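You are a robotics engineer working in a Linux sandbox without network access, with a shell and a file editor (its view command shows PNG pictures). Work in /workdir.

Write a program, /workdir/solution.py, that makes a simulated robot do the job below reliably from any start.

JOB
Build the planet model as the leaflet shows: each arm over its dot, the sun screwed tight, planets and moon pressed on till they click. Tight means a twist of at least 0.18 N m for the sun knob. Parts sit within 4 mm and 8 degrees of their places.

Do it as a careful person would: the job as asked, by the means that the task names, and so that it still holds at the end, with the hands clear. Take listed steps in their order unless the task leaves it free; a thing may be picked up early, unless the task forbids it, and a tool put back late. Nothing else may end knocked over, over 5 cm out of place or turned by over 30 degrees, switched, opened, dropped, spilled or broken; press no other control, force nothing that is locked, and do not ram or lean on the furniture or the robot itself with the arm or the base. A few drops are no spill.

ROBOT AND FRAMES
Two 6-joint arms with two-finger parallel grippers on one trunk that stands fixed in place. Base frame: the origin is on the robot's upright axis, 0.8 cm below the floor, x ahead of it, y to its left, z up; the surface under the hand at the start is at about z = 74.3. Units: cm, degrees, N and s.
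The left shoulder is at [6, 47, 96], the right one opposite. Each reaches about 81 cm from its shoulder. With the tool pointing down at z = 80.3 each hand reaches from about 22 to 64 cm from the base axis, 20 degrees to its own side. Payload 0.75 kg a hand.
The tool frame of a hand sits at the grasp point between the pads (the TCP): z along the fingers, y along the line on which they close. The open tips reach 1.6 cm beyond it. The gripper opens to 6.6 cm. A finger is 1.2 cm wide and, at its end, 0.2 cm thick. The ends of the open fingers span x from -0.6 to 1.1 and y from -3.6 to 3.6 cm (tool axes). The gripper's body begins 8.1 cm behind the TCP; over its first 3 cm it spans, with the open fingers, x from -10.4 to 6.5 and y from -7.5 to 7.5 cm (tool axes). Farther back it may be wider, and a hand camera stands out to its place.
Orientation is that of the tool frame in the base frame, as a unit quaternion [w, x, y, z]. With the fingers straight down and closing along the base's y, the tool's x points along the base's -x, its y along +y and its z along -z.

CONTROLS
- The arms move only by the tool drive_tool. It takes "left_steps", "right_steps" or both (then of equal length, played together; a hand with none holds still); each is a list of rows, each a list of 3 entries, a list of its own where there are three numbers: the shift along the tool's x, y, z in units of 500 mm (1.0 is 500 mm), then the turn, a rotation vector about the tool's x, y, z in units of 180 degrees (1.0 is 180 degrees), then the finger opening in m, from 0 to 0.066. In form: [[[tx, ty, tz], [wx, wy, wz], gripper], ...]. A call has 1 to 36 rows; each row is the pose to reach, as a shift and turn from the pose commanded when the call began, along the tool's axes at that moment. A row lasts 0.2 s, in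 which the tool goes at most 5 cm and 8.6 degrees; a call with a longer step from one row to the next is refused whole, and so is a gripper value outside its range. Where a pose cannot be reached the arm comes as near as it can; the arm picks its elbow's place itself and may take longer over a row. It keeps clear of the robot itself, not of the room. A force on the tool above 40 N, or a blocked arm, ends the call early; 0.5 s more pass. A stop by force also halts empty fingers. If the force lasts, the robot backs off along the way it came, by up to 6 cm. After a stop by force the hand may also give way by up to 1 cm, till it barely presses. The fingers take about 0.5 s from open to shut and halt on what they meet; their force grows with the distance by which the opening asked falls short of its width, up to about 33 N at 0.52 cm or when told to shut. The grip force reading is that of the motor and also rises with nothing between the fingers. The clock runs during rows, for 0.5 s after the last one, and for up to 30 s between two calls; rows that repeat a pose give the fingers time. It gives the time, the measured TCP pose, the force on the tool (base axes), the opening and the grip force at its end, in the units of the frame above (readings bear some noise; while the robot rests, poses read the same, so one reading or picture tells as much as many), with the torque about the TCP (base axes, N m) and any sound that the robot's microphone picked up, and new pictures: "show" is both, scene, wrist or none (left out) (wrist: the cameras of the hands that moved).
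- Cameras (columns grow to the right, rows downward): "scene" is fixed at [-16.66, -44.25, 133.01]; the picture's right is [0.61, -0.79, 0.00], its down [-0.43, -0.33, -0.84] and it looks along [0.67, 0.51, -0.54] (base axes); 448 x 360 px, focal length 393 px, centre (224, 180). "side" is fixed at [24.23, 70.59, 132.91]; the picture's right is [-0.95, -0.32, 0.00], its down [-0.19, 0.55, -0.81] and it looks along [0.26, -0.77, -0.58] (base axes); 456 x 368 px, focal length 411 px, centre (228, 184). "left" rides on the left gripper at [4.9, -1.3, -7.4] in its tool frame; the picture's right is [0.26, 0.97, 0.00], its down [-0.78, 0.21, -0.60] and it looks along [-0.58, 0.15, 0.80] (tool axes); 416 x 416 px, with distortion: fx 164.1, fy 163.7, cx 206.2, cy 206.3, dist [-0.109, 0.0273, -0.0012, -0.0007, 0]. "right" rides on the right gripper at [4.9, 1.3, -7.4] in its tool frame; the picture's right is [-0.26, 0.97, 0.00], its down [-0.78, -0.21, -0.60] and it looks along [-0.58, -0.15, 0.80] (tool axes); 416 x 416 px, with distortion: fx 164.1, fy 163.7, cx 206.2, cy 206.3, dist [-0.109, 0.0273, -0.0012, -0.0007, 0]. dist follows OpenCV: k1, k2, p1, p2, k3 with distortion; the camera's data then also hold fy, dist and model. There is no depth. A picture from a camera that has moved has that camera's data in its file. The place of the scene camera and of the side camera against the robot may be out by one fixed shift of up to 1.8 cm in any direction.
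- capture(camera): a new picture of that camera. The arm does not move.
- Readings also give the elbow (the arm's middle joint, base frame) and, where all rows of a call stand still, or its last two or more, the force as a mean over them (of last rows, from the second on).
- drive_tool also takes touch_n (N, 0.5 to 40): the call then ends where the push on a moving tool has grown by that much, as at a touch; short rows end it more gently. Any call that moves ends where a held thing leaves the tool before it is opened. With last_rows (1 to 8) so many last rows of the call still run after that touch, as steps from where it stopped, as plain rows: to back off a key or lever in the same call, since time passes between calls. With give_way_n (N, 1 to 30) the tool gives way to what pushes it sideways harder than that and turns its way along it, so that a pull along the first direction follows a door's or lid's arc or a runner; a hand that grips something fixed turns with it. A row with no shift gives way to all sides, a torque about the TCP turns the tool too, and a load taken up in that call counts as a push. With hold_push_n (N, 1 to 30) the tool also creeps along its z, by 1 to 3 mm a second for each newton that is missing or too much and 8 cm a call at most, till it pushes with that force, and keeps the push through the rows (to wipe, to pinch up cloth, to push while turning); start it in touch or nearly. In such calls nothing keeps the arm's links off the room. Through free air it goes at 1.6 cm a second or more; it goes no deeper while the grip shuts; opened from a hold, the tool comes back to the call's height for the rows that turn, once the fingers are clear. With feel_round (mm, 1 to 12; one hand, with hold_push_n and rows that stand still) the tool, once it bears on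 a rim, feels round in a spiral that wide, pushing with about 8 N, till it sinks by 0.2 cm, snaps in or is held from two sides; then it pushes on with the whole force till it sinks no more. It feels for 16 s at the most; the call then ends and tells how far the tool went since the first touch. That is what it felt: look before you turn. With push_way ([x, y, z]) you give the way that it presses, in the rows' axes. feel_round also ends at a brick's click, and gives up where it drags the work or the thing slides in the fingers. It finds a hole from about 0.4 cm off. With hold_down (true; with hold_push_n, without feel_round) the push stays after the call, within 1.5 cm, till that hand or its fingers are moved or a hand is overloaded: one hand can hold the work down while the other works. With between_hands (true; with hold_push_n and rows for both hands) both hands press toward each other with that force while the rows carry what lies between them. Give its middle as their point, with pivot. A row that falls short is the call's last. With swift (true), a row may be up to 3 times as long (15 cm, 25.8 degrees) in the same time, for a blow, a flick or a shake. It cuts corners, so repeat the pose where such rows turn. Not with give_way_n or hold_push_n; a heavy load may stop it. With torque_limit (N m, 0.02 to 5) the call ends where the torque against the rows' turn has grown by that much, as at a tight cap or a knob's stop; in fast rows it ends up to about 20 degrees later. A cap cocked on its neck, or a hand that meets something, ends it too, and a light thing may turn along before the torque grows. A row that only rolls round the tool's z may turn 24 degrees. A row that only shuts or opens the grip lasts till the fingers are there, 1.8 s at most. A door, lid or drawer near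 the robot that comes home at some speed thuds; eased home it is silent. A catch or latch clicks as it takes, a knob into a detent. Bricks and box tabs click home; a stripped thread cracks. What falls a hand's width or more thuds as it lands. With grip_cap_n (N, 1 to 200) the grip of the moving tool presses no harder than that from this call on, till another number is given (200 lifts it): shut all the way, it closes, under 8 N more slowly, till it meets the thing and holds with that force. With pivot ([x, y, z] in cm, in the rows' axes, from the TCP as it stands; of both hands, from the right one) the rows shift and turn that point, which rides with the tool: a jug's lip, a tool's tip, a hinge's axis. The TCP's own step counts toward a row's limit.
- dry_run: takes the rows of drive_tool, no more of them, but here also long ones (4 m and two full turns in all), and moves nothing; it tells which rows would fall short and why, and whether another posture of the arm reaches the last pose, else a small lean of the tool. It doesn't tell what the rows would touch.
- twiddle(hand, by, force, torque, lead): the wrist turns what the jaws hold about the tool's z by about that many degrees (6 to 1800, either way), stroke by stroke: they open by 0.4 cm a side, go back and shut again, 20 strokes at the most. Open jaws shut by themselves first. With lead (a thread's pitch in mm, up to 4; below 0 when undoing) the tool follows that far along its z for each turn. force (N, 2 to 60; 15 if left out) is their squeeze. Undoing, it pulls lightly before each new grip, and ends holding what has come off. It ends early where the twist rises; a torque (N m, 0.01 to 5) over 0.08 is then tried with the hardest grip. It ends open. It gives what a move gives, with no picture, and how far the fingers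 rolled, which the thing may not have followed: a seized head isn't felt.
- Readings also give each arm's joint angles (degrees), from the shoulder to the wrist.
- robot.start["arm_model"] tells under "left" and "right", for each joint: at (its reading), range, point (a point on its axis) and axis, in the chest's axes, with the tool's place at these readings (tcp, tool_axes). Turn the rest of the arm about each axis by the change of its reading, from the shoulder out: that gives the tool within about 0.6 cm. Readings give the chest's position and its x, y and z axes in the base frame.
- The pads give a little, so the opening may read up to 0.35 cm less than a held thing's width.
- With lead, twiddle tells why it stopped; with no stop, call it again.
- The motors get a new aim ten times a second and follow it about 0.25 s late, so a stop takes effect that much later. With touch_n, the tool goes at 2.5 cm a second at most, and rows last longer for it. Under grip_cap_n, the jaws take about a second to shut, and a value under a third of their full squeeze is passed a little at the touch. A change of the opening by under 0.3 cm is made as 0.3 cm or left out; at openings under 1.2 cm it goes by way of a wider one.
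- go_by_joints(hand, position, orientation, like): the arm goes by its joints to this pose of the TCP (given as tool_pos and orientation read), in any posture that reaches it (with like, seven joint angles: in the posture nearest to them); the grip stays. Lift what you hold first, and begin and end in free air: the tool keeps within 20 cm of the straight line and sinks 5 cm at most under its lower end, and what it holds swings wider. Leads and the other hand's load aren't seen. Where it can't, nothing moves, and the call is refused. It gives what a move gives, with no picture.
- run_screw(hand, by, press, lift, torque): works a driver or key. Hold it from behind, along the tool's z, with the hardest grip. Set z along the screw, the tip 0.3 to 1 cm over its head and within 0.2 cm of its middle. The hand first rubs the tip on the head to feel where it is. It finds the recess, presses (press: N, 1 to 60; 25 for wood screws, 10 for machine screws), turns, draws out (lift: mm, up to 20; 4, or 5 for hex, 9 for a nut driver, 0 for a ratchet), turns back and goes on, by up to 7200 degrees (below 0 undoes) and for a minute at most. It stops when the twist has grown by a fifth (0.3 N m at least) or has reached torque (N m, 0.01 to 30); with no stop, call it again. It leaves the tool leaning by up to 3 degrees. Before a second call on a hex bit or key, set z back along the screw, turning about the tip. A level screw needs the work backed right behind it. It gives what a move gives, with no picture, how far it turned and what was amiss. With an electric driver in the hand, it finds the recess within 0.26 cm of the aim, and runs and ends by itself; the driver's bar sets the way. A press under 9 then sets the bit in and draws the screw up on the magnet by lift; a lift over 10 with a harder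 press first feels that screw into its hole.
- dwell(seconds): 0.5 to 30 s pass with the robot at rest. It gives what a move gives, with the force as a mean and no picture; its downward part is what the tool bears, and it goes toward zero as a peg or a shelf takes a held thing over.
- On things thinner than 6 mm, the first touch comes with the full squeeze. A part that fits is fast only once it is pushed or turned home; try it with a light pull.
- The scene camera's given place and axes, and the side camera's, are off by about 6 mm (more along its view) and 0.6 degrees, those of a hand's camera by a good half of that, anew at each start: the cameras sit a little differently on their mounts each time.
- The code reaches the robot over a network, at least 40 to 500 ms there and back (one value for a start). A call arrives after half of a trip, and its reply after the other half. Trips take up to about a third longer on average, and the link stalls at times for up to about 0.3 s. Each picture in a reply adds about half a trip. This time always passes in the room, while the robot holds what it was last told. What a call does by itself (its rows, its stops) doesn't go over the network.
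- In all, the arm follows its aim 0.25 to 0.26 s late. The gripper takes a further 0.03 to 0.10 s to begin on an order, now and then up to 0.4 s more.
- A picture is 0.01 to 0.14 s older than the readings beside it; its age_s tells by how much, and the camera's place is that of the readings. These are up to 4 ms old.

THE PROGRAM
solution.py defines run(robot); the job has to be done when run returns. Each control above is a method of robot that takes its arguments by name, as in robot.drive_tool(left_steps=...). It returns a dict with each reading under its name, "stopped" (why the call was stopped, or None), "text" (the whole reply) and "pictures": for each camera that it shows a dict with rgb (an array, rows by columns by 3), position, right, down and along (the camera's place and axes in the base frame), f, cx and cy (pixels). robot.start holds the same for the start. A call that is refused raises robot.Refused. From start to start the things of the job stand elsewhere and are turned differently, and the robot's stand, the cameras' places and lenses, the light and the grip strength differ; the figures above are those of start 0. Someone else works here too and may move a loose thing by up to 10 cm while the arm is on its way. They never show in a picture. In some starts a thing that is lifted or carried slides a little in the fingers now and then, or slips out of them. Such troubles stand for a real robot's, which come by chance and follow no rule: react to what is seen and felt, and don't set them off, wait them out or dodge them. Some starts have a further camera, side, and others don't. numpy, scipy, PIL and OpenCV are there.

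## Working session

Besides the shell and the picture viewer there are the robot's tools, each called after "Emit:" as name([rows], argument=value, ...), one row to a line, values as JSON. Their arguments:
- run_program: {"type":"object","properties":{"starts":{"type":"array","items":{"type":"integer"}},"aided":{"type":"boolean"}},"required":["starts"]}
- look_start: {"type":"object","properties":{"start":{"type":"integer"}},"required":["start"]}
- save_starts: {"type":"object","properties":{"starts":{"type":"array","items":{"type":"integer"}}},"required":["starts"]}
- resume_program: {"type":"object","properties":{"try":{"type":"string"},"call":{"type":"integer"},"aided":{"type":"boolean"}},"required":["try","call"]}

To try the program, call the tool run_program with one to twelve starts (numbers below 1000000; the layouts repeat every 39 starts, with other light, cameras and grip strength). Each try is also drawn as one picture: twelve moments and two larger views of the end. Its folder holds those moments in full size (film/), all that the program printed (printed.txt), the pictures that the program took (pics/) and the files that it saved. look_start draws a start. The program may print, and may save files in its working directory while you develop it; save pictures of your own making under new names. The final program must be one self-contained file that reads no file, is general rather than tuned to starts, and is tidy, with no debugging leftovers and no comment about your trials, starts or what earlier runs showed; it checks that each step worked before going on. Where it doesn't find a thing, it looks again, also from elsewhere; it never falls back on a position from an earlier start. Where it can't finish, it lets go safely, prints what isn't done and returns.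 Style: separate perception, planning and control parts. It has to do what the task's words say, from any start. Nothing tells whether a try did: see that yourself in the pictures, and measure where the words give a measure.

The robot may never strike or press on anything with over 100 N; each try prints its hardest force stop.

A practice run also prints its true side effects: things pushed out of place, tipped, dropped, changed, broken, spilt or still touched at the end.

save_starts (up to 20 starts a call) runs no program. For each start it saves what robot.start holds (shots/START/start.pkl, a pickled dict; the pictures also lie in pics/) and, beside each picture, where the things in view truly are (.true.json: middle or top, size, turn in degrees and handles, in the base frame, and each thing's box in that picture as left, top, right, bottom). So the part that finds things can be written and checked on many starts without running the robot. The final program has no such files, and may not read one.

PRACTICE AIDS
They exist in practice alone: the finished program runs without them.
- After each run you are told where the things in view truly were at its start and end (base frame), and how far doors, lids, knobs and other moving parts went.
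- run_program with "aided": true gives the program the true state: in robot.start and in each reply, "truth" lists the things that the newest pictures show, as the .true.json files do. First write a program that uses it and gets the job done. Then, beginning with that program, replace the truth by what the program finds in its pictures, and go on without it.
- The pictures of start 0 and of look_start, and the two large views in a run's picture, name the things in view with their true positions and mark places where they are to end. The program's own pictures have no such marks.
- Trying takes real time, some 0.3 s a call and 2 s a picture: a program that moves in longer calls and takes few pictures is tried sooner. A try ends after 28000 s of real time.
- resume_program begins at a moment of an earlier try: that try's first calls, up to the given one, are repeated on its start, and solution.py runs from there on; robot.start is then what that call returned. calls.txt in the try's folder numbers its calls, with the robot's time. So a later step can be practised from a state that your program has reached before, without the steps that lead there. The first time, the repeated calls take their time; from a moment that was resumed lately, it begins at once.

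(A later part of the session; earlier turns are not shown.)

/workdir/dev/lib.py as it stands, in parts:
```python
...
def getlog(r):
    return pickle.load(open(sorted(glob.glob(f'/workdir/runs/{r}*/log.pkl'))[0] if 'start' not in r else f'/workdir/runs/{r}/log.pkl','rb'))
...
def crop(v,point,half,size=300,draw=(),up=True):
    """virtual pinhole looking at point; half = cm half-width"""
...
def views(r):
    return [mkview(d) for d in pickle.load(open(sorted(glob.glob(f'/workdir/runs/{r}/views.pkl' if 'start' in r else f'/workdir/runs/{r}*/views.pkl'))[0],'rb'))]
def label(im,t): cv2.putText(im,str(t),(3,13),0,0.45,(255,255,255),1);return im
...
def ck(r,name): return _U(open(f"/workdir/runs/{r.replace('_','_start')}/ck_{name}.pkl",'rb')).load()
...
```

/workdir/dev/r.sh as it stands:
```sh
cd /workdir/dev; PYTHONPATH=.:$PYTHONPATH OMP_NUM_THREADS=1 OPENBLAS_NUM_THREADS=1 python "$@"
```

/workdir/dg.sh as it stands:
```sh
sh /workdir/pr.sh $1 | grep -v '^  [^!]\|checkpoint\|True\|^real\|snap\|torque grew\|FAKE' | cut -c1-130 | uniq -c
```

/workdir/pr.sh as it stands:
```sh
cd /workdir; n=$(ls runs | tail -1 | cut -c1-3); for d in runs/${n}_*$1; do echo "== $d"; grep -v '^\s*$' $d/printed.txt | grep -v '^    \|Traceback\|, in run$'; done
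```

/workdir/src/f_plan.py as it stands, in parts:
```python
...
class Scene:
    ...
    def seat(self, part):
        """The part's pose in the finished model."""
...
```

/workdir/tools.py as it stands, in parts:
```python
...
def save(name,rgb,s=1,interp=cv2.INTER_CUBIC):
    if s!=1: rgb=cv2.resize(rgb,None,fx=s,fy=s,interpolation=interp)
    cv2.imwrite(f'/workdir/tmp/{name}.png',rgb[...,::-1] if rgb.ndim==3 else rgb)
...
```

Emit:
run_program(starts=[71,72,73,76,77,46,50,57,67,59,52,65], aided=true)

```text
start 71: the program ran to its end; ended at 2199 s after 1384 calls; force stops 0; side effects: none; picture: runs/039_start71/film.png
truly, at the start (base frame, cm): star dial middle [54.3, 4.9, 81.0], turned -96.0 degrees; saturn arm middle [41.5, 30.0, 79.7], turned -96.0 degrees; jupiter arm middle [36.3, -17.4, 79.0], turned -96.0 degrees; mars arm middle [47.6, 30.5, 78.4], turned -96.0 degrees; earth arm middle [42.3, -17.9, 77.7], turned -96.0 degrees; venus arm middle [54.5, 27.9, 77.1], turned 131.0 degrees; mercury arm middle [51.0, -24.9, 76.4], turned 76.0 degrees; spacer collar middle [36.8, 11.5, 75.3], turned -136.0 degrees; saturn ball middle [59.6, 36.4, 76.2], turned -161.0 degrees; jupiter ball middle [56.5, -24.0, 76.5], turned -54.0 degrees; mars ball middle [56.0, 21.1, 75.8], turned -82.0 degrees; earth ball middle [35.8, -1.4, 75.9], turned -39.0 degrees; moon ball middle [49.6, -10.9, 75.5], turned -176.0 degrees; venus ball middle [65.2, 20.2, 75.9], turned -6.0 degrees; mercury ball middle [63.9, -20.1, 75.6], turned -60.0 degrees; sun knob middle [35.4, 5.0, 76.9], turned 46.0 degrees
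truly, at the end (base frame, cm): star dial middle [53.6, 5.5, 81.0], turned -92.0 degrees; saturn arm middle [53.8, 10.9, 82.3], turned 88.0 degrees; jupiter arm middle [53.4, 0.9, 82.9], turned -93.0 degrees; mars arm middle [57.0, 7.3, 83.6], turned 28.0 degrees; earth arm middle [49.7, 3.5, 84.2], turned -153.0 degrees; venus arm middle [55.5, 4.3, 84.8], turned -32.0 degrees; mercury arm middle [52.4, 6.3, 85.5], turned 147.0 degrees; spacer collar middle [53.6, 5.5, 85.6], turned -69.0 degrees; saturn ball middle [54.0, 17.1, 88.2], turned 174.0 degrees; jupiter ball middle [53.2, -4.5, 88.4], turned -51.0 degrees; mars ball middle [61.1, 9.4, 87.7], turned -49.0 degrees; earth ball middle [47.6, 2.4, 87.8], turned -48.0 degrees; moon ball middle [44.9, 1.0, 87.5], turned -150.0 degrees; venus ball middle [58.0, 2.7, 87.8], turned 12.0 degrees; mercury ball middle [50.4, 7.5, 87.6], turned 30.0 degrees; sun knob middle [53.6, 5.5, 88.4], turned -71.0 degrees

start 72: the program ran to its end; ended at 1901 s after 1036 calls; force stops 0; side effects: none; picture: runs/039_start72/film.png
truly, at the start (base frame, cm): star dial middle [46.2, -5.7, 81.2], turned -94.0 degrees; saturn arm middle [32.5, 18.8, 79.8], turned -94.0 degrees; jupiter arm middle [29.2, -28.8, 79.1], turned -94.0 degrees; mars arm middle [38.5, 19.6, 78.5], turned -94.0 degrees; earth arm middle [35.2, -29.1, 77.8], turned -94.0 degrees; venus arm middle [46.1, 13.0, 77.2], turned -175.0 degrees; mercury arm middle [41.2, -37.4, 76.6], turned -59.0 degrees; spacer collar middle [49.1, 24.8, 75.4], turned 101.0 degrees; saturn ball middle [57.9, 21.5, 76.3], turned -94.0 degrees; jupiter ball middle [59.2, -27.6, 76.6], turned 150.0 degrees; mars ball middle [58.7, 10.0, 75.9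], turned -125.0 degrees; earth ball middle [49.9, -29.0, 76.0], turned -142.0 degrees; moon ball middle [54.4, -22.8, 75.7], turned -2.0 degrees; venus ball middle [31.3, 5.6, 76.0], turned -110.0 degrees; mercury ball middle [30.7, -2.7, 75.8], turned 61.0 degrees; sun knob middle [43.7, -27.0, 77.0], turned 26.0 degrees
truly, at the end (base frame, cm): star dial middle [46.2, -6.0, 81.2], turned -92.0 degrees; saturn arm middle [46.4, -0.6, 82.4], turned 87.0 degrees; jupiter arm middle [46.0, -10.5, 83.0], turned -93.0 degrees; mars arm middle [49.5, -4.3, 83.7], turned 27.0 degrees; earth arm middle [42.2, -8.0, 84.3], turned -153.0 degrees; venus arm middle [48.0, -7.2, 85.0], turned -34.0 degrees; mercury arm middle [44.9, -5.2, 85.6], turned 146.0 degrees; spacer collar middle [46.2, -5.9, 85.8], turned 24.0 degrees; saturn ball middle [46.7, 5.6, 88.3], turned -110.0 degrees; jupiter ball middle [45.7, -16.0, 88.5], turned -172.0 degrees; mars ball middle [53.7, -2.2, 87.8], turned -124.0 degrees; earth ball middle [40.1, -9.0, 88.0], turned -44.0 degrees; moon ball middle [37.4, -10.4, 87.6], turned 45.0 degrees; venus ball middle [50.5, -8.9, 87.9], turned -110.0 degrees; mercury ball middle [43.0, -3.9, 87.7], turned 78.0 degrees; sun knob middle [46.2, -6.0, 88.6], turned -35.0 degrees

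start 73: the program ran to its end; ended at 1683 s after 1060 calls; force stops 0; side effects: none; picture: runs/039_start73/film.png
truly, at the start (base frame, cm): star dial middle [48.5, -0.5, 80.4], turned -91.0 degrees; saturn arm middle [33.4, 23.3, 79.0], turned -91.0 degrees; jupiter arm middle [32.7, -24.4, 78.4], turned -91.0 degrees; mars arm middle [40.9, 20.6, 77.8], turned -88.0 degrees; earth arm middle [38.7, -24.4, 77.0], turned -91.0 degrees; venus arm middle [45.4, 24.4, 76.5], turned -91.0 degrees; mercury arm middle [51.7, -20.6, 75.8], turned 94.0 degrees; spacer collar middle [46.1, 31.4, 74.7], turned 17.0 degrees; saturn ball middle [56.4, 23.8, 75.5], turned -64.0 degrees; jupiter ball middle [45.6, -30.1, 75.8], turned 120.0 degrees; mars ball middle [50.4, 23.7, 75.1], turned 22.0 degrees; earth ball middle [58.4, -27.2, 75.3], turned 70.0 degrees; moon ball middle [30.9, -10.1, 74.9], turned -73.0 degrees; venus ball middle [59.9, 32.3, 75.2], turned 53.0 degrees; mercury ball middle [62.7, -22.9, 75.0], turned 123.0 degrees; sun knob middle [30.2, 3.8, 76.2], turned 24.0 degrees
truly, at the end (base frame, cm): star dial middle [48.2, -0.9, 80.4], turned -91.0 degrees; saturn arm middle [48.3, 4.5, 81.7], turned 89.0 degrees; jupiter arm middle [48.1, -5.4, 82.3], turned -91.0 degrees; mars arm middle [51.5, 0.9, 82.9], turned 29.0 degrees; earth arm middle [44.3, -3.0, 83.6], turned -152.0 degrees; venus arm middle [50.0, -2.0, 84.2], turned -32.0 degrees; mercury arm middle [46.9, -0.1, 84.9], turned 148.0 degrees; spacer collar middle [48.2, -0.9, 85.0], turned -75.0 degrees; saturn ball middle [48.4, 10.7, 87.6], turned -79.0 degrees; jupiter ball middle [48.0, -10.9, 87.8], turned 104.0 degrees; mars ball middle [55.6,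 3.2, 87.1], turned -13.0 degrees; earth ball middle [42.2, -4.1, 87.2], turned 107.0 degrees; moon ball middle [39.6, -5.5, 86.8], turned -106.0 degrees; venus ball middle [52.6, -3.6, 87.2], turned 43.0 degrees; mercury ball middle [45.0, 1.1, 86.9], turned 140.0 degrees; sun knob middle [48.2, -0.9, 87.8], turned -16.0 degrees

start 76: the program ran to its end; ended at 2088 s after 1259 calls; force stops 0; side effects: none; picture: runs/039_start76/film.png
truly, at the start (base frame, cm): star dial middle [50.3, 4.0, 80.0], turned -85.0 degrees; saturn arm middle [32.9, 26.2, 78.6], turned -85.0 degrees; jupiter arm middle [37.0, -21.3, 77.9], turned -85.0 degrees; mars arm middle [50.5, 31.1, 77.3], turned -76.0 degrees; earth arm middle [49.1, -27.5, 76.3], turned -172.0 degrees; venus arm middle [31.3, 8.5, 76.0], turned 75.0 degrees; mercury arm middle [55.0, -18.4, 75.3], turned 13.0 degrees; spacer collar middle [31.4, 15.7, 74.2], turned -121.0 degrees; saturn ball middle [41.6, 35.0, 75.1], turned -170.0 degrees; jupiter ball middle [59.5, -12.9, 75.4], turned 109.0 degrees; mars ball middle [57.5, 31.1, 74.7], turned -53.0 degrees; earth ball middle [46.5, -17.5, 74.8], turned -44.0 degrees; moon ball middle [65.2, -12.3, 74.5], turned 162.0 degrees; venus ball middle [43.9, 21.2, 74.8], turned 67.0 degrees; mercury ball middle [48.5, -12.1, 74.6], turned -127.0 degrees; sun knob middle [32.6, -9.5, 75.8], turned 24.0 degrees
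truly, at the end (base frame, cm): star dial middle [50.3, 3.9, 80.0], turned -85.0 degrees; saturn arm middle [49.9, 9.2, 81.2], turned 95.0 degrees; jupiter arm middle [50.7, -0.7, 81.8], turned -85.0 degrees; mars arm middle [53.4, 6.0, 82.5], turned 35.0 degrees; earth arm middle [46.6, 1.3, 83.1], turned -145.0 degrees; venus arm middle [52.2, 2.9, 83.8], turned -25.0 degrees; mercury arm middle [48.9, 4.5, 84.4], turned 155.0 degrees; spacer collar middle [50.3, 3.9, 84.6], turned 131.0 degrees; saturn ball middle [49.4, 15.4, 87.1], turned 130.0 degrees; jupiter ball middle [51.1, -6.1, 87.3], turned 104.0 degrees; mars ball middle [57.2, 8.6, 86.7], turned -37.0 degrees; earth ball middle [44.7, 0.0, 86.8], turned 29.0 degrees; moon ball middle [42.2, -1.7, 86.4], turned 159.0 degrees; venus ball middle [67.4, 2.8, 73.7], turned -135.0 degrees; mercury ball middle [46.8, 5.5, 86.5], turned -136.0 degrees; sun knob middle [50.3, 3.9, 87.3], turned -18.0 degrees

start 77: the simulator could not run this start; take another

start 46: the program ran to its end; ended at 1622 s after 1042 calls; force stops 0; side effects: none; picture: runs/039_start46/film.png
truly, at the start (base frame, cm): star dial middle [48.5, 4.9, 79.9], turned -88.0 degrees; saturn arm middle [32.3, 27.9, 78.5], turned -88.0 degrees; jupiter arm middle [33.3, -22.1, 77.9], turned -68.0 degrees; mars arm middle [29.6, 11.0, 77.3], turned -112.0 degrees; earth arm middle [39.9, -19.4, 76.6], turned -88.0 degrees; venus arm middle [47.9, 31.4, 76.0], turned -88.0 degrees; mercury arm middle [62.5, -11.9, 75.3], turned -97.0 degrees; spacer collar middle [49.6, 22.9, 74.2], turned -110.0 degrees; saturn ball middle [58.4, 30.8, 75.0], turned -144.0 degrees; jupiter ball middle [57.2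, -27.4, 75.4], turned 100.0 degrees; mars ball middle [41.1, 35.9, 74.6], turned 34.0 degrees; earth ball middle [50.0, -17.2, 74.8], turned -163.0 degrees; moon ball middle [47.6, -10.1, 74.4], turned 141.0 degrees; venus ball middle [38.3, 31.3, 74.7], turned -46.0 degrees; mercury ball middle [55.0, -22.3, 74.5], turned -153.0 degrees; sun knob middle [46.0, -25.4, 75.7], turned 18.0 degrees
truly, at the end (base frame, cm): star dial middle [48.1, 5.3, 79.9], turned -86.0 degrees; saturn arm middle [47.7, 10.6, 81.2], turned 93.0 degrees; jupiter arm middle [48.3, 0.7, 81.8], turned -87.0 degrees; mars arm middle [51.2, 7.4, 82.4], turned 33.0 degrees; earth arm middle [44.3, 2.8, 83.1], turned -147.0 degrees; venus arm middle [50.0, 4.3, 83.7], turned -27.0 degrees; mercury arm middle [46.8, 5.9, 84.4], turned 153.0 degrees; spacer collar middle [48.1, 5.3, 84.5], turned -136.0 degrees; saturn ball middle [47.4, 16.8, 87.1], turned -173.0 degrees; jupiter ball middle [48.6, -4.7, 87.3], turned 106.0 degrees; mars ball middle [55.1, 9.9, 86.6], turned 83.0 degrees; earth ball middle [42.4, 1.5, 86.7], turned -129.0 degrees; moon ball middle [39.9, -0.1, 86.3], turned 146.0 degrees; venus ball middle [52.7, 2.9, 86.7], turned -148.0 degrees; mercury ball middle [44.7, 7.0, 86.4], turned -102.0 degrees; sun knob middle [48.1, 5.3, 87.3], turned -16.0 degrees

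start 50: the simulator could not run this start; take another

start 57: the simulator could not run this start; take another

start 67: the program ran to its end; ended at 1853 s after 1082 calls; force stops 0; side effects: none; picture: runs/039_start67/film.png
truly, at the start (base frame, cm): star dial middle [55.5, -1.3, 81.6], turned -92.0 degrees; saturn arm middle [41.1, 22.9, 80.2], turned -92.0 degrees; jupiter arm middle [39.1, -24.7, 79.6], turned -92.0 degrees; mars arm middle [46.1, 18.8, 79.0], turned -98.0 degrees; earth arm middle [45.1, -24.9, 78.3], turned -92.0 degrees; venus arm middle [53.2, 21.9, 77.7], turned 61.0 degrees; mercury arm middle [51.1, -23.6, 77.0], turned -92.0 degrees; spacer collar middle [46.4, 32.4, 75.9], turned -74.0 degrees; saturn ball middle [52.5, 31.1, 76.7], turned -174.0 degrees; jupiter ball middle [50.3, -34.0, 77.1], turned -93.0 degrees; mars ball middle [61.0, 27.6, 76.3], turned -161.0 degrees; earth ball middle [64.1, -31.6, 76.5], turned 131.0 degrees; moon ball middle [56.9, -16.8, 76.1], turned -37.0 degrees; venus ball middle [62.2, 16.7, 76.4], turned -45.0 degrees; mercury ball middle [39.4, -14.3, 76.2], turned -130.0 degrees; sun knob middle [37.2, 9.1, 77.4], turned -143.0 degrees
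truly, at the end (base frame, cm): star dial middle [55.4, -1.7, 81.6], turned -89.0 degrees; saturn arm middle [55.4, 3.7, 82.9], turned 91.0 degrees; jupiter arm middle [55.5, -6.3, 83.5], turned -90.0 degrees; mars arm middle [58.7, 0.2, 84.2], turned 30.0 degrees; earth arm middle [51.6, -4.0, 84.8], turned -150.0 degrees; venus arm middle [57.3, -2.8, 85.4], turned -29.0 degrees; mercury arm middle [54.2, -1.0, 86.1], turned 150.0 degrees; spacer collar middle [55.5, -1.7, 86.2], turned -148.0 degrees; saturn ball middle [55.3, 9.9, 88.8], turned -155.0 degrees; jupiter ball middle [55.5, -11.7, 89.0], turned -28.0 degrees; mars ball middle [62.7, 2.5, 88.3], turned 137.0 degrees; earth ball middle [49.6, -5.2, 88.4], turned 179.0 degrees; moon ball middle [47.0, -6.7, 88.0], turned -35.0 degrees; venus ball middle [60.0, -4.2, 88.4], turned -101.0 degrees; mercury ball middle [39.4, -14.3, 76.2], turned -130.0 degrees; sun knob middle [55.4, -1.7, 89.0], turned 107.0 degrees

start 59: the program ran to its end; ended at 1858 s after 1216 calls; force stops 0; side effects: none; picture: runs/039_start59/film.png
truly, at the start (base frame, cm): star dial middle [50.6, 0.7, 79.8], turned -89.0 degrees; saturn arm middle [34.9, 24.0, 78.4], turned -89.0 degrees; jupiter arm middle [35.4, -23.7, 77.7], turned -89.0 degrees; mars arm middle [40.9, 25.3, 77.1], turned -89.0 degrees; earth arm middle [41.4, -23.5, 76.4], turned -89.0 degrees; venus arm middle [49.0, 21.7, 75.8], turned 94.0 degrees; mercury arm middle [64.2, -23.2, 75.1], turned -24.0 degrees; spacer collar middle [53.3, 28.2, 74.0], turned -89.0 degrees; saturn ball middle [60.1, 28.8, 74.9], turned -89.0 degrees; jupiter ball middle [65.5, -30.9, 75.2], turned 47.0 degrees; mars ball middle [44.9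, 33.7, 74.5], turned -73.0 degrees; earth ball middle [33.7, 1.2, 74.6], turned 92.0 degrees; moon ball middle [50.2, -28.9, 74.3], turned 119.0 degrees; venus ball middle [57.8, 19.3, 74.6], turned -145.0 degrees; mercury ball middle [30.6, -14.0, 73.6], turned -55.0 degrees; sun knob middle [32.2, 8.9, 75.6], turned 130.0 degrees
truly, at the end (base frame, cm): star dial middle [50.0, 0.5, 79.8], turned -88.0 degrees; saturn arm middle [49.8, 5.8, 81.0], turned 92.0 degrees; jupiter arm middle [50.1, -4.1, 81.6], turned -88.0 degrees; mars arm middle [53.2, 2.4, 82.3], turned 31.0 degrees; earth arm middle [46.2, -1.9, 82.9], turned -149.0 degrees; venus arm middle [51.9, -0.6, 83.6], turned -28.0 degrees; mercury arm middle [48.7, 1.2, 84.2], turned 151.0 degrees; spacer collar middle [49.9, 0.4, 84.4], turned -164.0 degrees; saturn ball middle [49.6, 12.0, 86.9], turned -123.0 degrees; jupiter ball middle [50.3, -9.5, 87.1], turned 70.0 degrees; mars ball middle [57.2, 4.8, 86.4], turned -27.0 degrees; earth ball middle [44.2, -3.1, 86.6], turned 79.0 degrees; moon ball middle [41.6, -4.7, 86.2], turned 165.0 degrees; venus ball middle [54.6, -2.0, 86.5], turned -101.0 degrees; mercury ball middle [46.6, 2.3, 86.3], turned 127.0 degrees; sun knob middle [50.0, 0.5, 87.1], turned 111.0 degrees

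start 52: the program ran to its end; ended at 2392 s after 1220 calls; force stops 0; side effects: planets moon on the floor; picture: runs/039_start52/film.png
truly, at the start (base frame, cm): star dial middle [47.9, -1.6, 79.6], turned -96.0 degrees; saturn arm middle [42.8, 15.0, 78.1], turned -3.0 degrees; jupiter arm middle [32.3, -28.0, 77.4], turned -81.0 degrees; mars arm middle [37.8, 20.9, 77.0], turned -7.0 degrees; earth arm middle [42.2, -29.4, 76.0], turned -123.0 degrees; venus arm middle [52.4, 26.0, 75.7], turned -156.0 degrees; mercury arm middle [53.9, -32.9, 75.0], turned -64.0 degrees; spacer collar middle [60.9, 19.5, 73.9], turned 118.0 degrees; saturn ball middle [60.7, 25.2, 74.8], turned -96.0 degrees; jupiter ball middle [47.6, -20.1, 75.1], turned 28.0 degrees; mars ball middle [44.8, 31.8, 74.4], turned -107.0 degrees; earth ball middle [54.7, -17.8, 74.5], turned 11.0 degrees; moon ball middle [26.6, -20.6, 74.1], turned 79.0 degrees; venus ball middle [55.2, 14.9, 74.5], turned 11.0 degrees; mercury ball middle [59.3, -27.5, 74.3], turned 29.0 degrees; sun knob middle [53.4, -23.9, 75.5], turned 13.0 degrees
truly, at the end (base frame, cm): star dial middle [48.0, -1.6, 79.6], turned -96.0 degrees; saturn arm middle [48.6, 3.7, 80.9], turned 84.0 degrees; jupiter arm middle [47.5, -6.2, 81.5], turned -97.0 degrees; mars arm middle [51.4, -0.1, 82.2], turned 24.0 degrees; earth arm middle [43.9, -3.4, 82.8], turned -156.0 degrees; venus arm middle [49.7, -2.9, 83.5], turned -37.0 degrees; mercury arm middle [46.8, -0.7, 84.1], turned 143.0 degrees; spacer collar middle [48.0, -1.6, 84.3], turned 59.0 degrees; saturn ball middle [49.3, 9.9, 86.8], turned -108.0 degrees; jupiter ball middle [46.8, -11.6, 87.0], turned 5.0 degrees; mars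 ball middle [57.9, -0.8, 76.0], turned 159.0 degrees; earth ball middle [41.8, -4.4, 86.5], turned -19.0 degrees; moon ball middle [25.0, -19.0, -0.3], turned 154.0 degrees; venus ball middle [52.1, -4.7, 86.4], turned 52.0 degrees; mercury ball middle [45.0, 0.7, 86.2], turned 72.0 degrees; sun knob middle [48.0, -1.6, 87.0], turned -67.0 degrees

start 65: the program ran to its end; ended at 1798 s after 1178 calls; force stops 0; side effects: none; picture: runs/039_start65/film.png
truly, at the start (base frame, cm): star dial middle [49.7, 2.0, 80.9], turned -95.0 degrees; saturn arm middle [36.5, 26.9, 79.5], turned -95.0 degrees; jupiter arm middle [31.8, -24.2, 78.9], turned -81.0 degrees; mars arm middle [42.6, 27.5, 78.2], turned -95.0 degrees; earth arm middle [38.2, -21.0, 77.5], turned -95.0 degrees; venus arm middle [53.6, 30.8, 76.9], turned 3.0 degrees; mercury arm middle [45.5, -20.5, 76.3], turned 119.0 degrees; spacer collar middle [30.5, 12.4, 74.8], turned -160.0 degrees; saturn ball middle [62.8, 27.5, 76.0], turned 41.0 degrees; jupiter ball middle [57.5, -23.1, 76.3], turned -24.0 degrees; mars ball middle [60.9, 33.7, 75.6], turned -172.0 degrees; earth ball middle [33.5, -3.4, 75.8], turned -131.0 degrees; moon ball middle [41.7, -28.7, 75.4], turned 102.0 degrees; venus ball middle [59.4, 16.7, 75.7], turned 170.0 degrees; mercury ball middle [34.1, 1.2, 75.5], turned -62.0 degrees; sun knob middle [30.9, -9.5, 76.7], turned -47.0 degrees
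truly, at the end (base frame, cm): star dial middle [49.4, 2.1, 80.9], turned -95.0 degrees; saturn arm middle [49.9, 7.5, 82.1], turned 85.0 degrees; jupiter arm middle [49.0, -2.4, 82.8], turned -95.0 degrees; mars arm middle [52.8, 3.8, 83.4], turned 26.0 degrees; earth arm middle [45.4, 0.2, 84.1], turned -155.0 degrees; venus arm middle [51.2, 0.9, 84.7], turned -35.0 degrees; mercury arm middle [48.2, 3.0, 85.3], turned 145.0 degrees; spacer collar middle [49.5, 2.1, 85.5], turned -149.0 degrees; saturn ball middle [50.4, 13.7, 88.0], turned 12.0 degrees; jupiter ball middle [48.5, -7.8, 88.3], turned -15.0 degrees; mars ball middle [57.0, 5.8, 87.6], turned -172.0 degrees; earth ball middle [43.3, -0.8, 87.7], turned -56.0 degrees; moon ball middle [40.6, -2.0, 87.3], turned 86.0 degrees; venus ball middle [53.7, -0.8, 87.6], turned 119.0 degrees; mercury ball middle [46.3, 4.3, 87.4], turned -44.0 degrees; sun knob middle [49.4, 2.1, 88.3], turned -68.0 degrees
```

```bash
cd /workdir && sh dg.sh
```

```text
      1 == runs/039_start46
      1 Setback: there is no way to bring the mercury arm to its seat
      1 mercury arm right lean -30 yb -120 cost 13.8 False 371.1
      1 Setback: the jupiter ball does not go over its pin
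      1 jupiter ball right lean 25 yb -90 cost 0.3 False 1517.6
      1 The planet model is built.
      1 == runs/039_start50
      1 mercury arm right lean 30 yb -120 cost 1.5 False 232.7
      1 mercury ball right lean 30 yb -90 cost 0.9 False 1063.7
      1 == runs/039_start52
      1 mars arm left lean 22 yb 60 cost 2.3 False 249.8
      1   !! thud, thud None
      1 Setback: the mars ball does not go over its pin
      1 mars ball left lean 35 yb -90 cost 0.8 False 1475.0
      1   !! thud None
      1 Setback: the fingertips do not meet the mars ball
      3 Setback: there is no way to bring the mars ball to its seat
      3 Setback: there is no way to bring the moon ball to its seat
      1 Not done: mars ball, moon ball
      1 == runs/039_start57
      1 mars arm left lean 22 yb 120 cost 2.0 False 192.2
      1 venus ball left lean 30 yb -90 cost 1.1 False 1035.4
      1 == runs/039_start59
      1 venus arm left lean 30 yb 90 cost 3.1 False 258.9
      1 Setback: there is no way to bring the mercury arm to its seat
      1 mercury arm right lean 40 yb -60 cost 2.9 False 407.4
      1   !! None stopped in row 4 (left hand): the held thing left the tool; the commanded pose is now the measured one
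      1 Setback: stopped in row 4 (left hand): the held thing left the tool; the commanded pose is now the measured one
      1   !! None stopped in row 7 (left hand): the held thing left the tool; the commanded pose is now the measured one
      1 Setback: stopped in row 7 (left hand): the held thing left the tool; the commanded pose is now the measured one
      1 The planet model is built.
      1 == runs/039_start65
      1 mercury arm right lean 30 yb -60 cost 2.5 False 295.9
      1 Setback: the mercury arm is not where it was
      1 mercury arm right lean 35 yb -120 cost 2.5 False 389.9
      1 spacer collar left lean 30 yb -90 cost 0.9 False 502.0
      1 Setback: the venus ball does not go over its pin
      1 venus ball left lean -35 yb -90 cost 1.9 False 1137.4
      1 The planet model is built.
      1 == runs/039_start67
      1 mars arm left lean 35 yb -60 cost 2.7 False 183.4
      1 mercury arm right lean 35 yb 90 cost 3.8 False 373.5
      1 venus ball left lean 30 yb -90 cost 1.1 False 1143.6
     24 Setback: no free way for the right hand
      1 Not done: mercury ball
      1 == runs/039_start71
      1 venus arm left lean 30 yb 90 cost 2.9 False 250.3
      1 mercury arm right lean 30 yb -120 cost 1.7 False 306.2
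      1 mercury ball right lean 30 yb -90 cost 1.2 False 1212.7
      7 Setback: no free way for the left hand
      1 Setback: the jupiter ball does not go over its pin
      1 jupiter ball right lean 36 yb -90 cost 0.5 False 2062.4
      1 The planet model is built.
      1 == runs/039_start72
      1 venus arm left lean 22 yb -60 cost 2.6 False 308.5
      1 earth ball right lean -31 yb 28 cost 1.4 False 1415.1
      1 Setback: no free way for the right hand
      1 earth ball right lean -34 yb 27 cost 1.0 False 1462.0
      1 Setback: no free way for the right hand
      1 earth ball right lean -30 yb 26 cost 1.1 False 1506.1
      1 The planet model is built.
      1 == runs/039_start73
      1 jupiter arm right lean 30 yb -60 cost 1.8 False 87.3
      1   !! None stopped in row 7 (right hand): the held thing left the tool; the commanded pose is now the measured one
      1 Setback: stopped in row 7 (right hand): the held thing left the tool; the commanded pose is now the measured one
      1 Setback: a place is out of the left hand's reach
      1 venus ball left lean -31 yb -90 cost 0.8 False 1049.8
      1 The planet model is built.
      1 == runs/039_start76
      1 mercury arm right lean 30 yb -60 cost 2.2 False 335.8
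      1 Setback: the venus ball does not go over its pin
      1 venus ball left lean -35 yb -90 cost 0.9 False 1058.3
      1 Setback: the venus ball is not where it was
      3 Setback: there is no way to bring the venus ball to its seat
      1 Setback: the mercury ball does not go over its pin
      1 mercury ball right lean 40 yb -90 cost 0.9 False 1454.2
      1 Not done: venus ball
      1 == runs/039_start77
      1 venus ball left lean 30 yb -90 cost 1.2 False 824.6
```

```bash
cd /workdir && for s in 77 50 57; do echo == $s; ls runs/039_start$s | tr '\n' ' ' | cut -c1-100; tail -n 5 runs/039_start$s/printed.txt | cut -c1-160; tail -n 2 runs/039_start$s/calls.txt | cut -c1-200; done; free -g; echo; sed -n '/checkpoint marsball call/,/checkpoint earthball/p' runs/039_start52/printed.txt | grep -v "^  fit\|axis" | cut -c1-200 | sed 's/np.float64//g;s/array//'
```

```text
== 77
ck_eartharm.pkl ck_earthball.pkl ck_jupiterarm.pkl ck_marsarm.pkl ck_marsball.pkl ck_mercuryarm.pkl 
  hold 183 True [-0.    0.01  0.   -0.    0.    0.  ] 1.85 ([40.7, -11.1, 89.5], -91.0, 5, [88.2, 90.9])
  !! snap None
  peck 2 [-0.03  0.11  1.  ] [-0.02  0.1   0.13] [-0.02  0.1   0.04] [-0.01  0.1  -0.12]
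checkpoint saturnball call 833
  inspect saturn ball False [184, 185, 186, 187] 4 ([53.5, 19.3, 76.6], -148.0, 43, [73.6, 79.6])
== 50
ck_eartharm.pkl ck_jupiterarm.pkl ck_marsarm.pkl ck_marsball.pkl ck_mercuryarm.pkl ck_mercuryball.pk
  fit 169 True [-0.  0.  0.  0. -0.  0.]
  at [ 0.06  0.    0.06  0.09  0.04 -0.21] [ 3.8  0.5 -1.6]
  closed 1.2 [-0.06  0.02  0.08  0.17  0.32 -0.05]
  hold 170 True [-0.    0.02  0.    0.    0.    0.  ] 1.2 ([54.8, -29.2, 80.6], -102.0, 0, [79.7, 81.4])
FAKE TILT
== 57
ck_eartharm.pkl ck_jupiterarm.pkl ck_marsarm.pkl ck_marsball.pkl ck_mercuryarm.pkl ck_mercuryball.pk
  pin [ 0.06 -0.02 -0.    0.    0.    0.  ] merit 0.67 [170, 171]
  hold 172 True [-0.    0.01 -0.    0.    0.   -0.  ] 1.56 ([56.9, 0.6, 88.5], 77.0, 5, [87.4, 89.7])
  peck 1 [ 0.02 -0.04  1.02] [-0.01 -0.03  0.48] [-0.04 -0.    0.49] [-0.04 -0.    0.49]
  hold 173 True [ 0.01  0.   -0.    0.    0.   -0.  ] 1.56 ([57.1, 0.5, 88.8], 77.0, 4, [87.7, 90.0])
  peck 2 [ 0.08 -0.04  1.02] [ 0.06 -0.05  0.63] [ 0.04 -0.1   0.25] [ 0.  -0.   0.1]
               total        used        free      shared  buff/cache   available
Mem:               3           0           3           0           0           3
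Swap:              0           0           0

checkpoint marsball call 691
  inspect mars ball (([ 0.  , -0.03,  0.03,  0.  , -0.  ,  0.13]), (1.2472976932375661), (0.0)) [151, 152, 153, 154] 4 ([44.8, 31.7, 74.4], -107.0, 0, [73.3, 75.4])
mars ball left lean 35 yb -90 cost 2.2 True 1324.5
  at [ 0.06  0.03 -0.01  0.08 -0.28 -0.29] [ 5.5 -0.2 -1.7]
  closed 1.6 [ 0.04  0.06 -0.05  0.18 -0.22 -0.24]
  hold 158 True [-0.02 -0.04  0.   -0.    0.    0.  ] 1.6 ([44.7, 31.8, 80.5], -107.0, 0, [79.5, 81.6])
FAKE TILT
  pin [ 0.02  0.12  0.    0.   -0.    0.95] merit 0.59 [159, 160]
  hold 161 True [-0. -0. -0.  0.  0. -0.] 1.6 ([55.6, 2.0, 87.5], -61.0, 5, [86.3, 88.6])
  peck 1 [ 0.01 -0.02  0.88] [-0.09  0.02  0.45] [-0.08  0.01  0.46] [-0.08  0.01  0.46]
  hold 162 True [-0.01  0.01 -0.   -0.    0.   -0.  ] 1.6 ([55.6, 1.9, 87.6], -61.0, 5, [86.5, 88.7])
  peck 2 [ 0.04 -0.01  0.84] [-0.02  0.02  0.49] [0.   0.   0.47] [0.   0.   0.47]
  hold 163 True [-0.01  0.   -0.   -0.    0.   -0.  ] 1.6 ([55.6, 1.9, 87.5], -60.0, 5, [86.4, 88.6])
  peck 3 [ 0.13 -0.04  1.01] [ 0.11 -0.05  0.53] [ 0.15 -0.09  0.53] [ 0.15 -0.09  0.53]
  hold 164 True [ 0.01 -0.01  0.    0.   -0.    0.  ] 1.6 ([55.8, 1.8, 87.5], -61.0, 5, [86.4, 88.6])
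  peck 4 [0.02 0.04 0.84] [0.01 0.06 0.53] [0.04 0.04 0.53] [0.04 0.04 0.53]
  hold 165 True [-0. -0. -0. -0.  0. -0.] 1.6 ([55.6, 2.0, 87.4], -60.0, 5, [86.3, 88.5])
  peck 5 [-0.01 -0.13  1.05] [ 0.01 -0.12  0.6 ] [ 0.06 -0.15  0.6 ] [ 0.06 -0.15  0.6 ]
  hold 166 True [ 0.01 -0.   -0.    0.   -0.    0.  ] 1.6 ([55.7, 1.8, 87.5], -60.0, 5, [86.4, 88.7])
  peck 6 [-0.05 -0.1   0.82] [-0.06 -0.1   0.49] [-0.03 -0.11  0.49] [-0.03 -0.11  0.49]
  hold 167 True [-0.  0. -0. -0.  0.  0.] 1.6 ([55.6, 1.8, 87.4], -60.0, 5, [86.3, 88.6])
  peck 7 [0.05 0.01 0.96] [0.09 0.01 0.48] [0.05 0.03 0.48] [0.05 0.03 0.48]
  hold 168 True [-0.01  0.   -0.    0.   -0.   -0.  ] 1.6 ([55.6, 2.0, 87.2], -60.0, 5, [86.1, 88.3])
  peck 8 [0.   0.11 0.97] [0.04 0.15 0.49] [0.1  0.13 0.48] [0.1  0.13 0.48]
  hold 169 True [ 0.   -0.01  0.   -0.    0.    0.  ] 1.6 ([55.7, 2.0, 87.2], -59.0, 5, [86.1, 88.4])
  peck 9 [-0.08  0.04  0.93] [-0.04  0.07  0.44] [0.01 0.05 0.43] [0.01 0.05 0.43]
  hold 170 True [ 0.  0. -0. -0.  0.  0.] 1.6 ([55.7, 1.9, 87.5], -59.0, 5, [86.3, 88.6])
  peck 10 [-0.07  0.11  0.86] [-0.09  0.08  0.44] [-0.02  0.04  0.43] [-0.02  0.04  0.43]
Setback: the mars ball does not go over its pin
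checkpoint marsball0 call 799
mars ball left lean 35 yb -90 cost 0.8 False 1475.0
  hold 171 True [-0.01  0.   -0.    0.   -0.    0.  ] 1.6 ([53.0, 15.4, 79.2], -88.0, 5, [78.0, 80.3])
  hold 172 True [-0.    0.01 -0.    0.   -0.   -0.  ] 1.6 ([53.0, 15.4, 75.1], -88.0, 5, [73.9, 76.2])
  put ([53.1, 15.3, 74.4], -88.0, 0, [73.3, 75.4])
  inspect mars ball (([ 0.09,  0.03,  0.06,  0.  , -0.  , -0.07]), (1.2809720864156928), (0.2774837968706718)) [174, 175, 176, 177] 4 ([53.1, 15.3, 74.4], -88.0, 0, [73.3, 75.
mars ball left lean 35 yb -90 cost 2.1 True 1526.9
  at [-0.01  0.02 -0.01  0.23 -0.02 -0.27] [-2.1  1.3  0.7]
  closed 1.6 [ 0.05 -0.03  0.06  0.19 -0.1  -0.43]
  hold 181 True [ 0.   -0.04  0.   -0.   -0.    0.  ] 1.6 ([53.4, 15.2, 80.4], -89.0, 0, [79.4, 81.5])
  pin [ 0.04 -0.07 -0.   -0.   -0.   -0.95] merit 0.65 [182, 183]
  hold 184 True [-0.01  0.   -0.    0.    0.   -0.  ] 1.6 ([55.7, 1.8, 87.3], -73.0, 0, [86.3, 88.4])
  peck 1 [0.02 0.01 1.04] [0.01 0.02 0.39] [-0.05  0.06  0.13] [-0.04  0.05 -0.03]
  !! thud None
  push 3 [-0.06  0.02  0.16 -0.48  0.85  0.4 ] [ 0.7 -1.4  2. ] 0.0
  push 13 [-0.66  0.31 -1.99  0.88  2.98  0.93] [ 5.3 -5.7  8.6] 0.0
Setback: the fingertips do not meet the mars ball
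checkpoint marsball3 call 872
  on seat? False ([57.9, -0.8, 76.0], 158.0, 146, [74.4, 77.5])
  found mars ball [10.2  -0.19  2.18] [ 8.1   1.58 13.16] tilt 0 ([57.9, -0.8, 76.0], 158.0, 146, [74.4, 77.5]) [189, 190, 191, 192]
  inspect mars ball (([-0.15,  0.24,  0.39, -0.  , -0.  , -0.  ]), (2.5793585956828977), (0.0)) [193, 194, 195, 196] 4 ([57.9, -0.8, 76.0], 158.0, 146, [74.4, 77.5])
Setback: there is no way to bring the mars ball to its seat
checkpoint marsball4 call 905
  inspect mars ball (([ 0.01, -0.02,  0.1 , -0.  , -0.  , -0.04]), (2.6155419511800995), (141.57661203030153)) [197, 198, 199, 200] 4 ([57.9, -0.8, 76.0], 158.0, 146, [74.4, 7
Setback: there is no way to bring the mars ball to its seat
checkpoint marsball5 call 918
  inspect mars ball (([ 0.01, -0.02,  0.1 , -0.  , -0.  , -0.03]), (2.6184549502732613), (144.72294091964068)) [201, 202, 203, 204] 4 ([57.9, -0.8, 76.0], 158.0, 146, [74.4, 7
Setback: there is no way to bring the mars ball to its seat
checkpoint marsball6 call 927
checkpoint moonball call 929
  inspect moon ball False [205, 206, 207, 208] 4 ([25.0, -19.0, -0.3], 154.0, 76, [-1.4, 0.8])
  found moon ball [ 19.18 -15.43   0.93] [-18.83 -23.17   0.93] tilt 0 ([25.0, -19.0, -0.3], 154.0, 76, [-1.4, 0.8]) [221, 222, 223, 224]
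  inspect moon ball False [225, 226, 227, 228] 3 ([25.0, -19.0, -0.3], 154.0, 76, [-1.4, 0.8])
  found moon ball [6.68 1.24 2.55] [-18.83 -23.17   0.93] tilt 0 ([25.0, -19.0, -0.3], 154.0, 76, [-1.4, 0.8]) [229, 230, 231, 232]
  inspect moon ball False [233, 234, 235] 3 ([25.0, -19.0, -0.3], 154.0, 76, [-1.4, 0.8])
  found moon ball [-3.6   0.34  2.55] [-18.83 -23.17   0.93] tilt 0 ([25.0, -19.0, -0.3], 154.0, 76, [-1.4, 0.8]) [236, 237, 238, 239]
  inspect moon ball (([ 0.71, -0.48, -1.04, -0.  ,  0.  ,  0.  ]), (1.5110450327054104), (0.0)) [240, 241, 242, 243] 4 ([25.0, -19.0, -0.3], 154.0, 76, [-1.4, 0.8])
Setback: there is no way to bring the moon ball to its seat
checkpoint moonball0 call 1011
  inspect moon ball (([-0.02,  0.01,  0.09, -0.  ,  0.  , -0.01]), (1.5992395016015215), (0.0)) [244, 245, 246, 247] 4 ([25.0, -19.0, -0.3], 154.0, 76, [-1.4, 0.8])
Setback: there is no way to bring the moon ball to its seat
checkpoint moonball1 call 1022
  inspect moon ball (([ 0.01,  0.01, -0.09, -0.  ,  0.  ,  0.07]), (1.5134521251787763), (0.0)) [248, 249, 250, 251] 4 ([25.0, -19.0, -0.3], 154.0, 76, [-1.4, 0.8])
Setback: there is no way to bring the moon ball to its seat
checkpoint moonball2 call 1036
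checkpoint earthball call 1041tail: cannot open 'runs/039_start77/calls.txt' for reading: No such file or directory
tail: cannot open 'runs/039_start50/calls.txt' for reading: No such file or directory
tail: cannot open 'runs/039_start57/calls.txt' for reading: No such file or directory
```

```bash
cd /workdir && dmesg 2>/dev/null | grep -i "killed process" | tail -4; grep -B14 -A3 "thud, thud" runs/039_start52/printed.txt | cut -c1-170; cat > /tmp/a.py <<'E'
from lib import *
L=getlog('039_start52')
for i,(n,k,r) in enumerate(L):
    if not isinstance(r,str) and 'thud' in str(r.get('heard')): print(i)
for i in range(852,873):
    n,k,r=L[i];s='left'
    print(i,n,[x for x in k],len(k.get('left_steps',[])),r.get('left_tool_pos'),r.get('left_width'),r.get('left_wrist_force'),r.get('heard'),[ (t['centre'],t['tilt']) for t in (r.get('truth') or []) if t['name']=='mars ball'] if n=='capture' else '')
V=views('039_start52');S=ck('039_52','marsball3');p=[p for p in S.scene.parts if str(p)=='mars ball'][0];c=S.scene.seat(p)[:3,3]
save('a',np.hstack([label(crop(V[i],c-Z*(i!=185),3,240),i) for i in (159,160,182,183,185)]))
E
sh dev/r.sh /tmp/a.py
```

```text
  hold 73 True [ 0.    0.02 -0.    0.04  0.18 -0.23] 2.51 ([49.7, -2.8, 90.9], -36.0, 1, [88.5, 93.4])
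  hold 74 True [-0.01 -0.02 -0.01  0.22 -0.03  0.2 ] 2.51 ([49.4, -2.7, 88.7], -36.0, 0, [86.3, 91.0])
  hold 75 True [ 0.    0.01  0.   -0.12  0.17 -0.22] 2.51 ([49.6, -2.8, 88.9], -36.0, 1, [86.5, 91.3])
  down 2.3 0 [ 0.01  0.03 -0.26  0.29  0.04  0.03] [ 2.6 -5.1  1.6]
  down 0.0 0 [-0.   -0.    0.03  0.17  0.11  0.06] [0.2 0.6 2.1]
  home [ 0.01 -0.01 -0.05  0.12 -0.03 -0.1 ] [ 3.3 -5.  11.6]
  fit 76 True [ 0.02 -0.01  0.1  -0.17  0.04  0.46]
  end ([49.6, -2.8, 83.5], -36.0, 0, [81.1, 85.9]) ([47.9, -1.5, 79.6], -96.0, 0, [73.3, 86.0]) [ 0.16 -1.96]
checkpoint mercuryarm call 292
mercury arm right lean -25 yb -60 cost 7.7 True 460.8
  fit 77 True [ 0.07 -0.08  0.01  1.37  2.61  0.69]
  fit 78 True [-0.02  0.02 -0.    0.66  1.68 -0.34]
  fit 79 True [-0.01  0.01 -0.02  0.13  0.71 -0.17]
  at [ 0.02 -0.01 -0.08  0.07  0.08  0.13] [-11.2  -1.9   3.3]
  !! thud, thud None
  closed 2.86 [ 0.12  0.14 -0.09  0.23 -0.25  0.1 ]
  hold 80 True [ 0.09 -0.04 -0.12 -0.9   0.82 -0.18] 2.52 ([54.1, -32.7, 80.9], -64.0, 1, [79.1, 82.6])
  hold 81 True [ 0.01 -0.02 -0.05  0.28  0.33 -0.45] 2.52 ([46.5, -0.6, 89.6], 143.0, 0, [87.9, 91.3])
303
861
852 drive_tool ['left_steps'] 1 [54.71, 1.42, 87.87] 1.6 [-6.6, 4.4, -2.5] None 
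853 drive_tool ['left_steps'] 1 [54.66, 1.54, 87.37] 1.6 [11.4, -10.3, -0.4] None 
854 drive_tool ['left_steps'] 1 [54.73, 1.46, 87.87] 1.6 [-7.1, 5.1, -2.3] None 
855 drive_tool ['left_steps'] 1 [54.7, 1.65, 87.5] 1.6 [5.2, -3.8, 2.2] None 
856 drive_tool ['left_steps'] 1 [54.75, 1.56, 87.85] 1.6 [-5.7, 5.0, -2.7] None 
857 drive_tool ['left_steps'] 1 [54.74, 1.57, 87.2] 1.6 [-6.7, 5.6, 3.7] None 
858 drive_tool ['left_steps'] 4 [54.69, 1.61, 86.94] 1.6 [-9.6, 8.0, -0.4] None 
859 drive_tool ['left_steps'] 1 [54.69, 1.61, 86.78] 1.6 [-7.0, 5.4, 6.7] None 
860 drive_tool ['left_steps'] 1 [54.73, 1.57, 87.17] 1.6 [-15.7, 14.2, -0.2] None 
861 drive_tool ['left_steps'] 2 [54.87, 1.49, 87.41] 3.0 [-8.9, 6.8, 1.2] thud 
862 drive_tool ['left_steps'] 4 [54.9, 1.39, 91.48] 3.0 [0.2, -0.1, -5.9] None 
863 drive_tool ['left_steps'] 36 [54.39, 1.08, 95.34] 3.0 [9.1, -10.1, -1.3] None 
864 drive_tool ['left_steps'] 13 [54.05, 0.63, 92.46] 3.0 [1.0, -1.4, 4.1] None 
865 capture ['camera'] 0 None None None None [([57.9, -0.8, 76.0], 146)]
866 drive_tool ['left_steps'] 1 [54.07, 0.63, 92.45] 3.0 [4.0, -3.0, -1.2] None 
867 drive_tool ['left_steps'] 2 [54.03, 0.58, 92.4] 0.0 [8.1, -12.1, -0.5] None 
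868 drive_tool ['left_steps'] 3 [54.26, 0.03, 89.78] 0.0 [-10.2, 11.7, 0.6] None 
869 drive_tool ['left_steps'] 1 [54.32, -0.1, 89.8] 0.0 [-10.7, 11.0, -0.1] None 
870 drive_tool ['left_steps'] 1 [54.33, -0.04, 89.39] 0.0 [-6.9, 7.1, 2.2] None 
871 drive_tool ['left_steps'] 4 [54.3, -0.04, 89.3] 0.0 [0.7, -1.4, 2.0] None 
872 drive_tool ['left_steps'] 4 [53.78, 0.33, 87.13] 0.0 [5.3, -5.7, 8.6] None 
```

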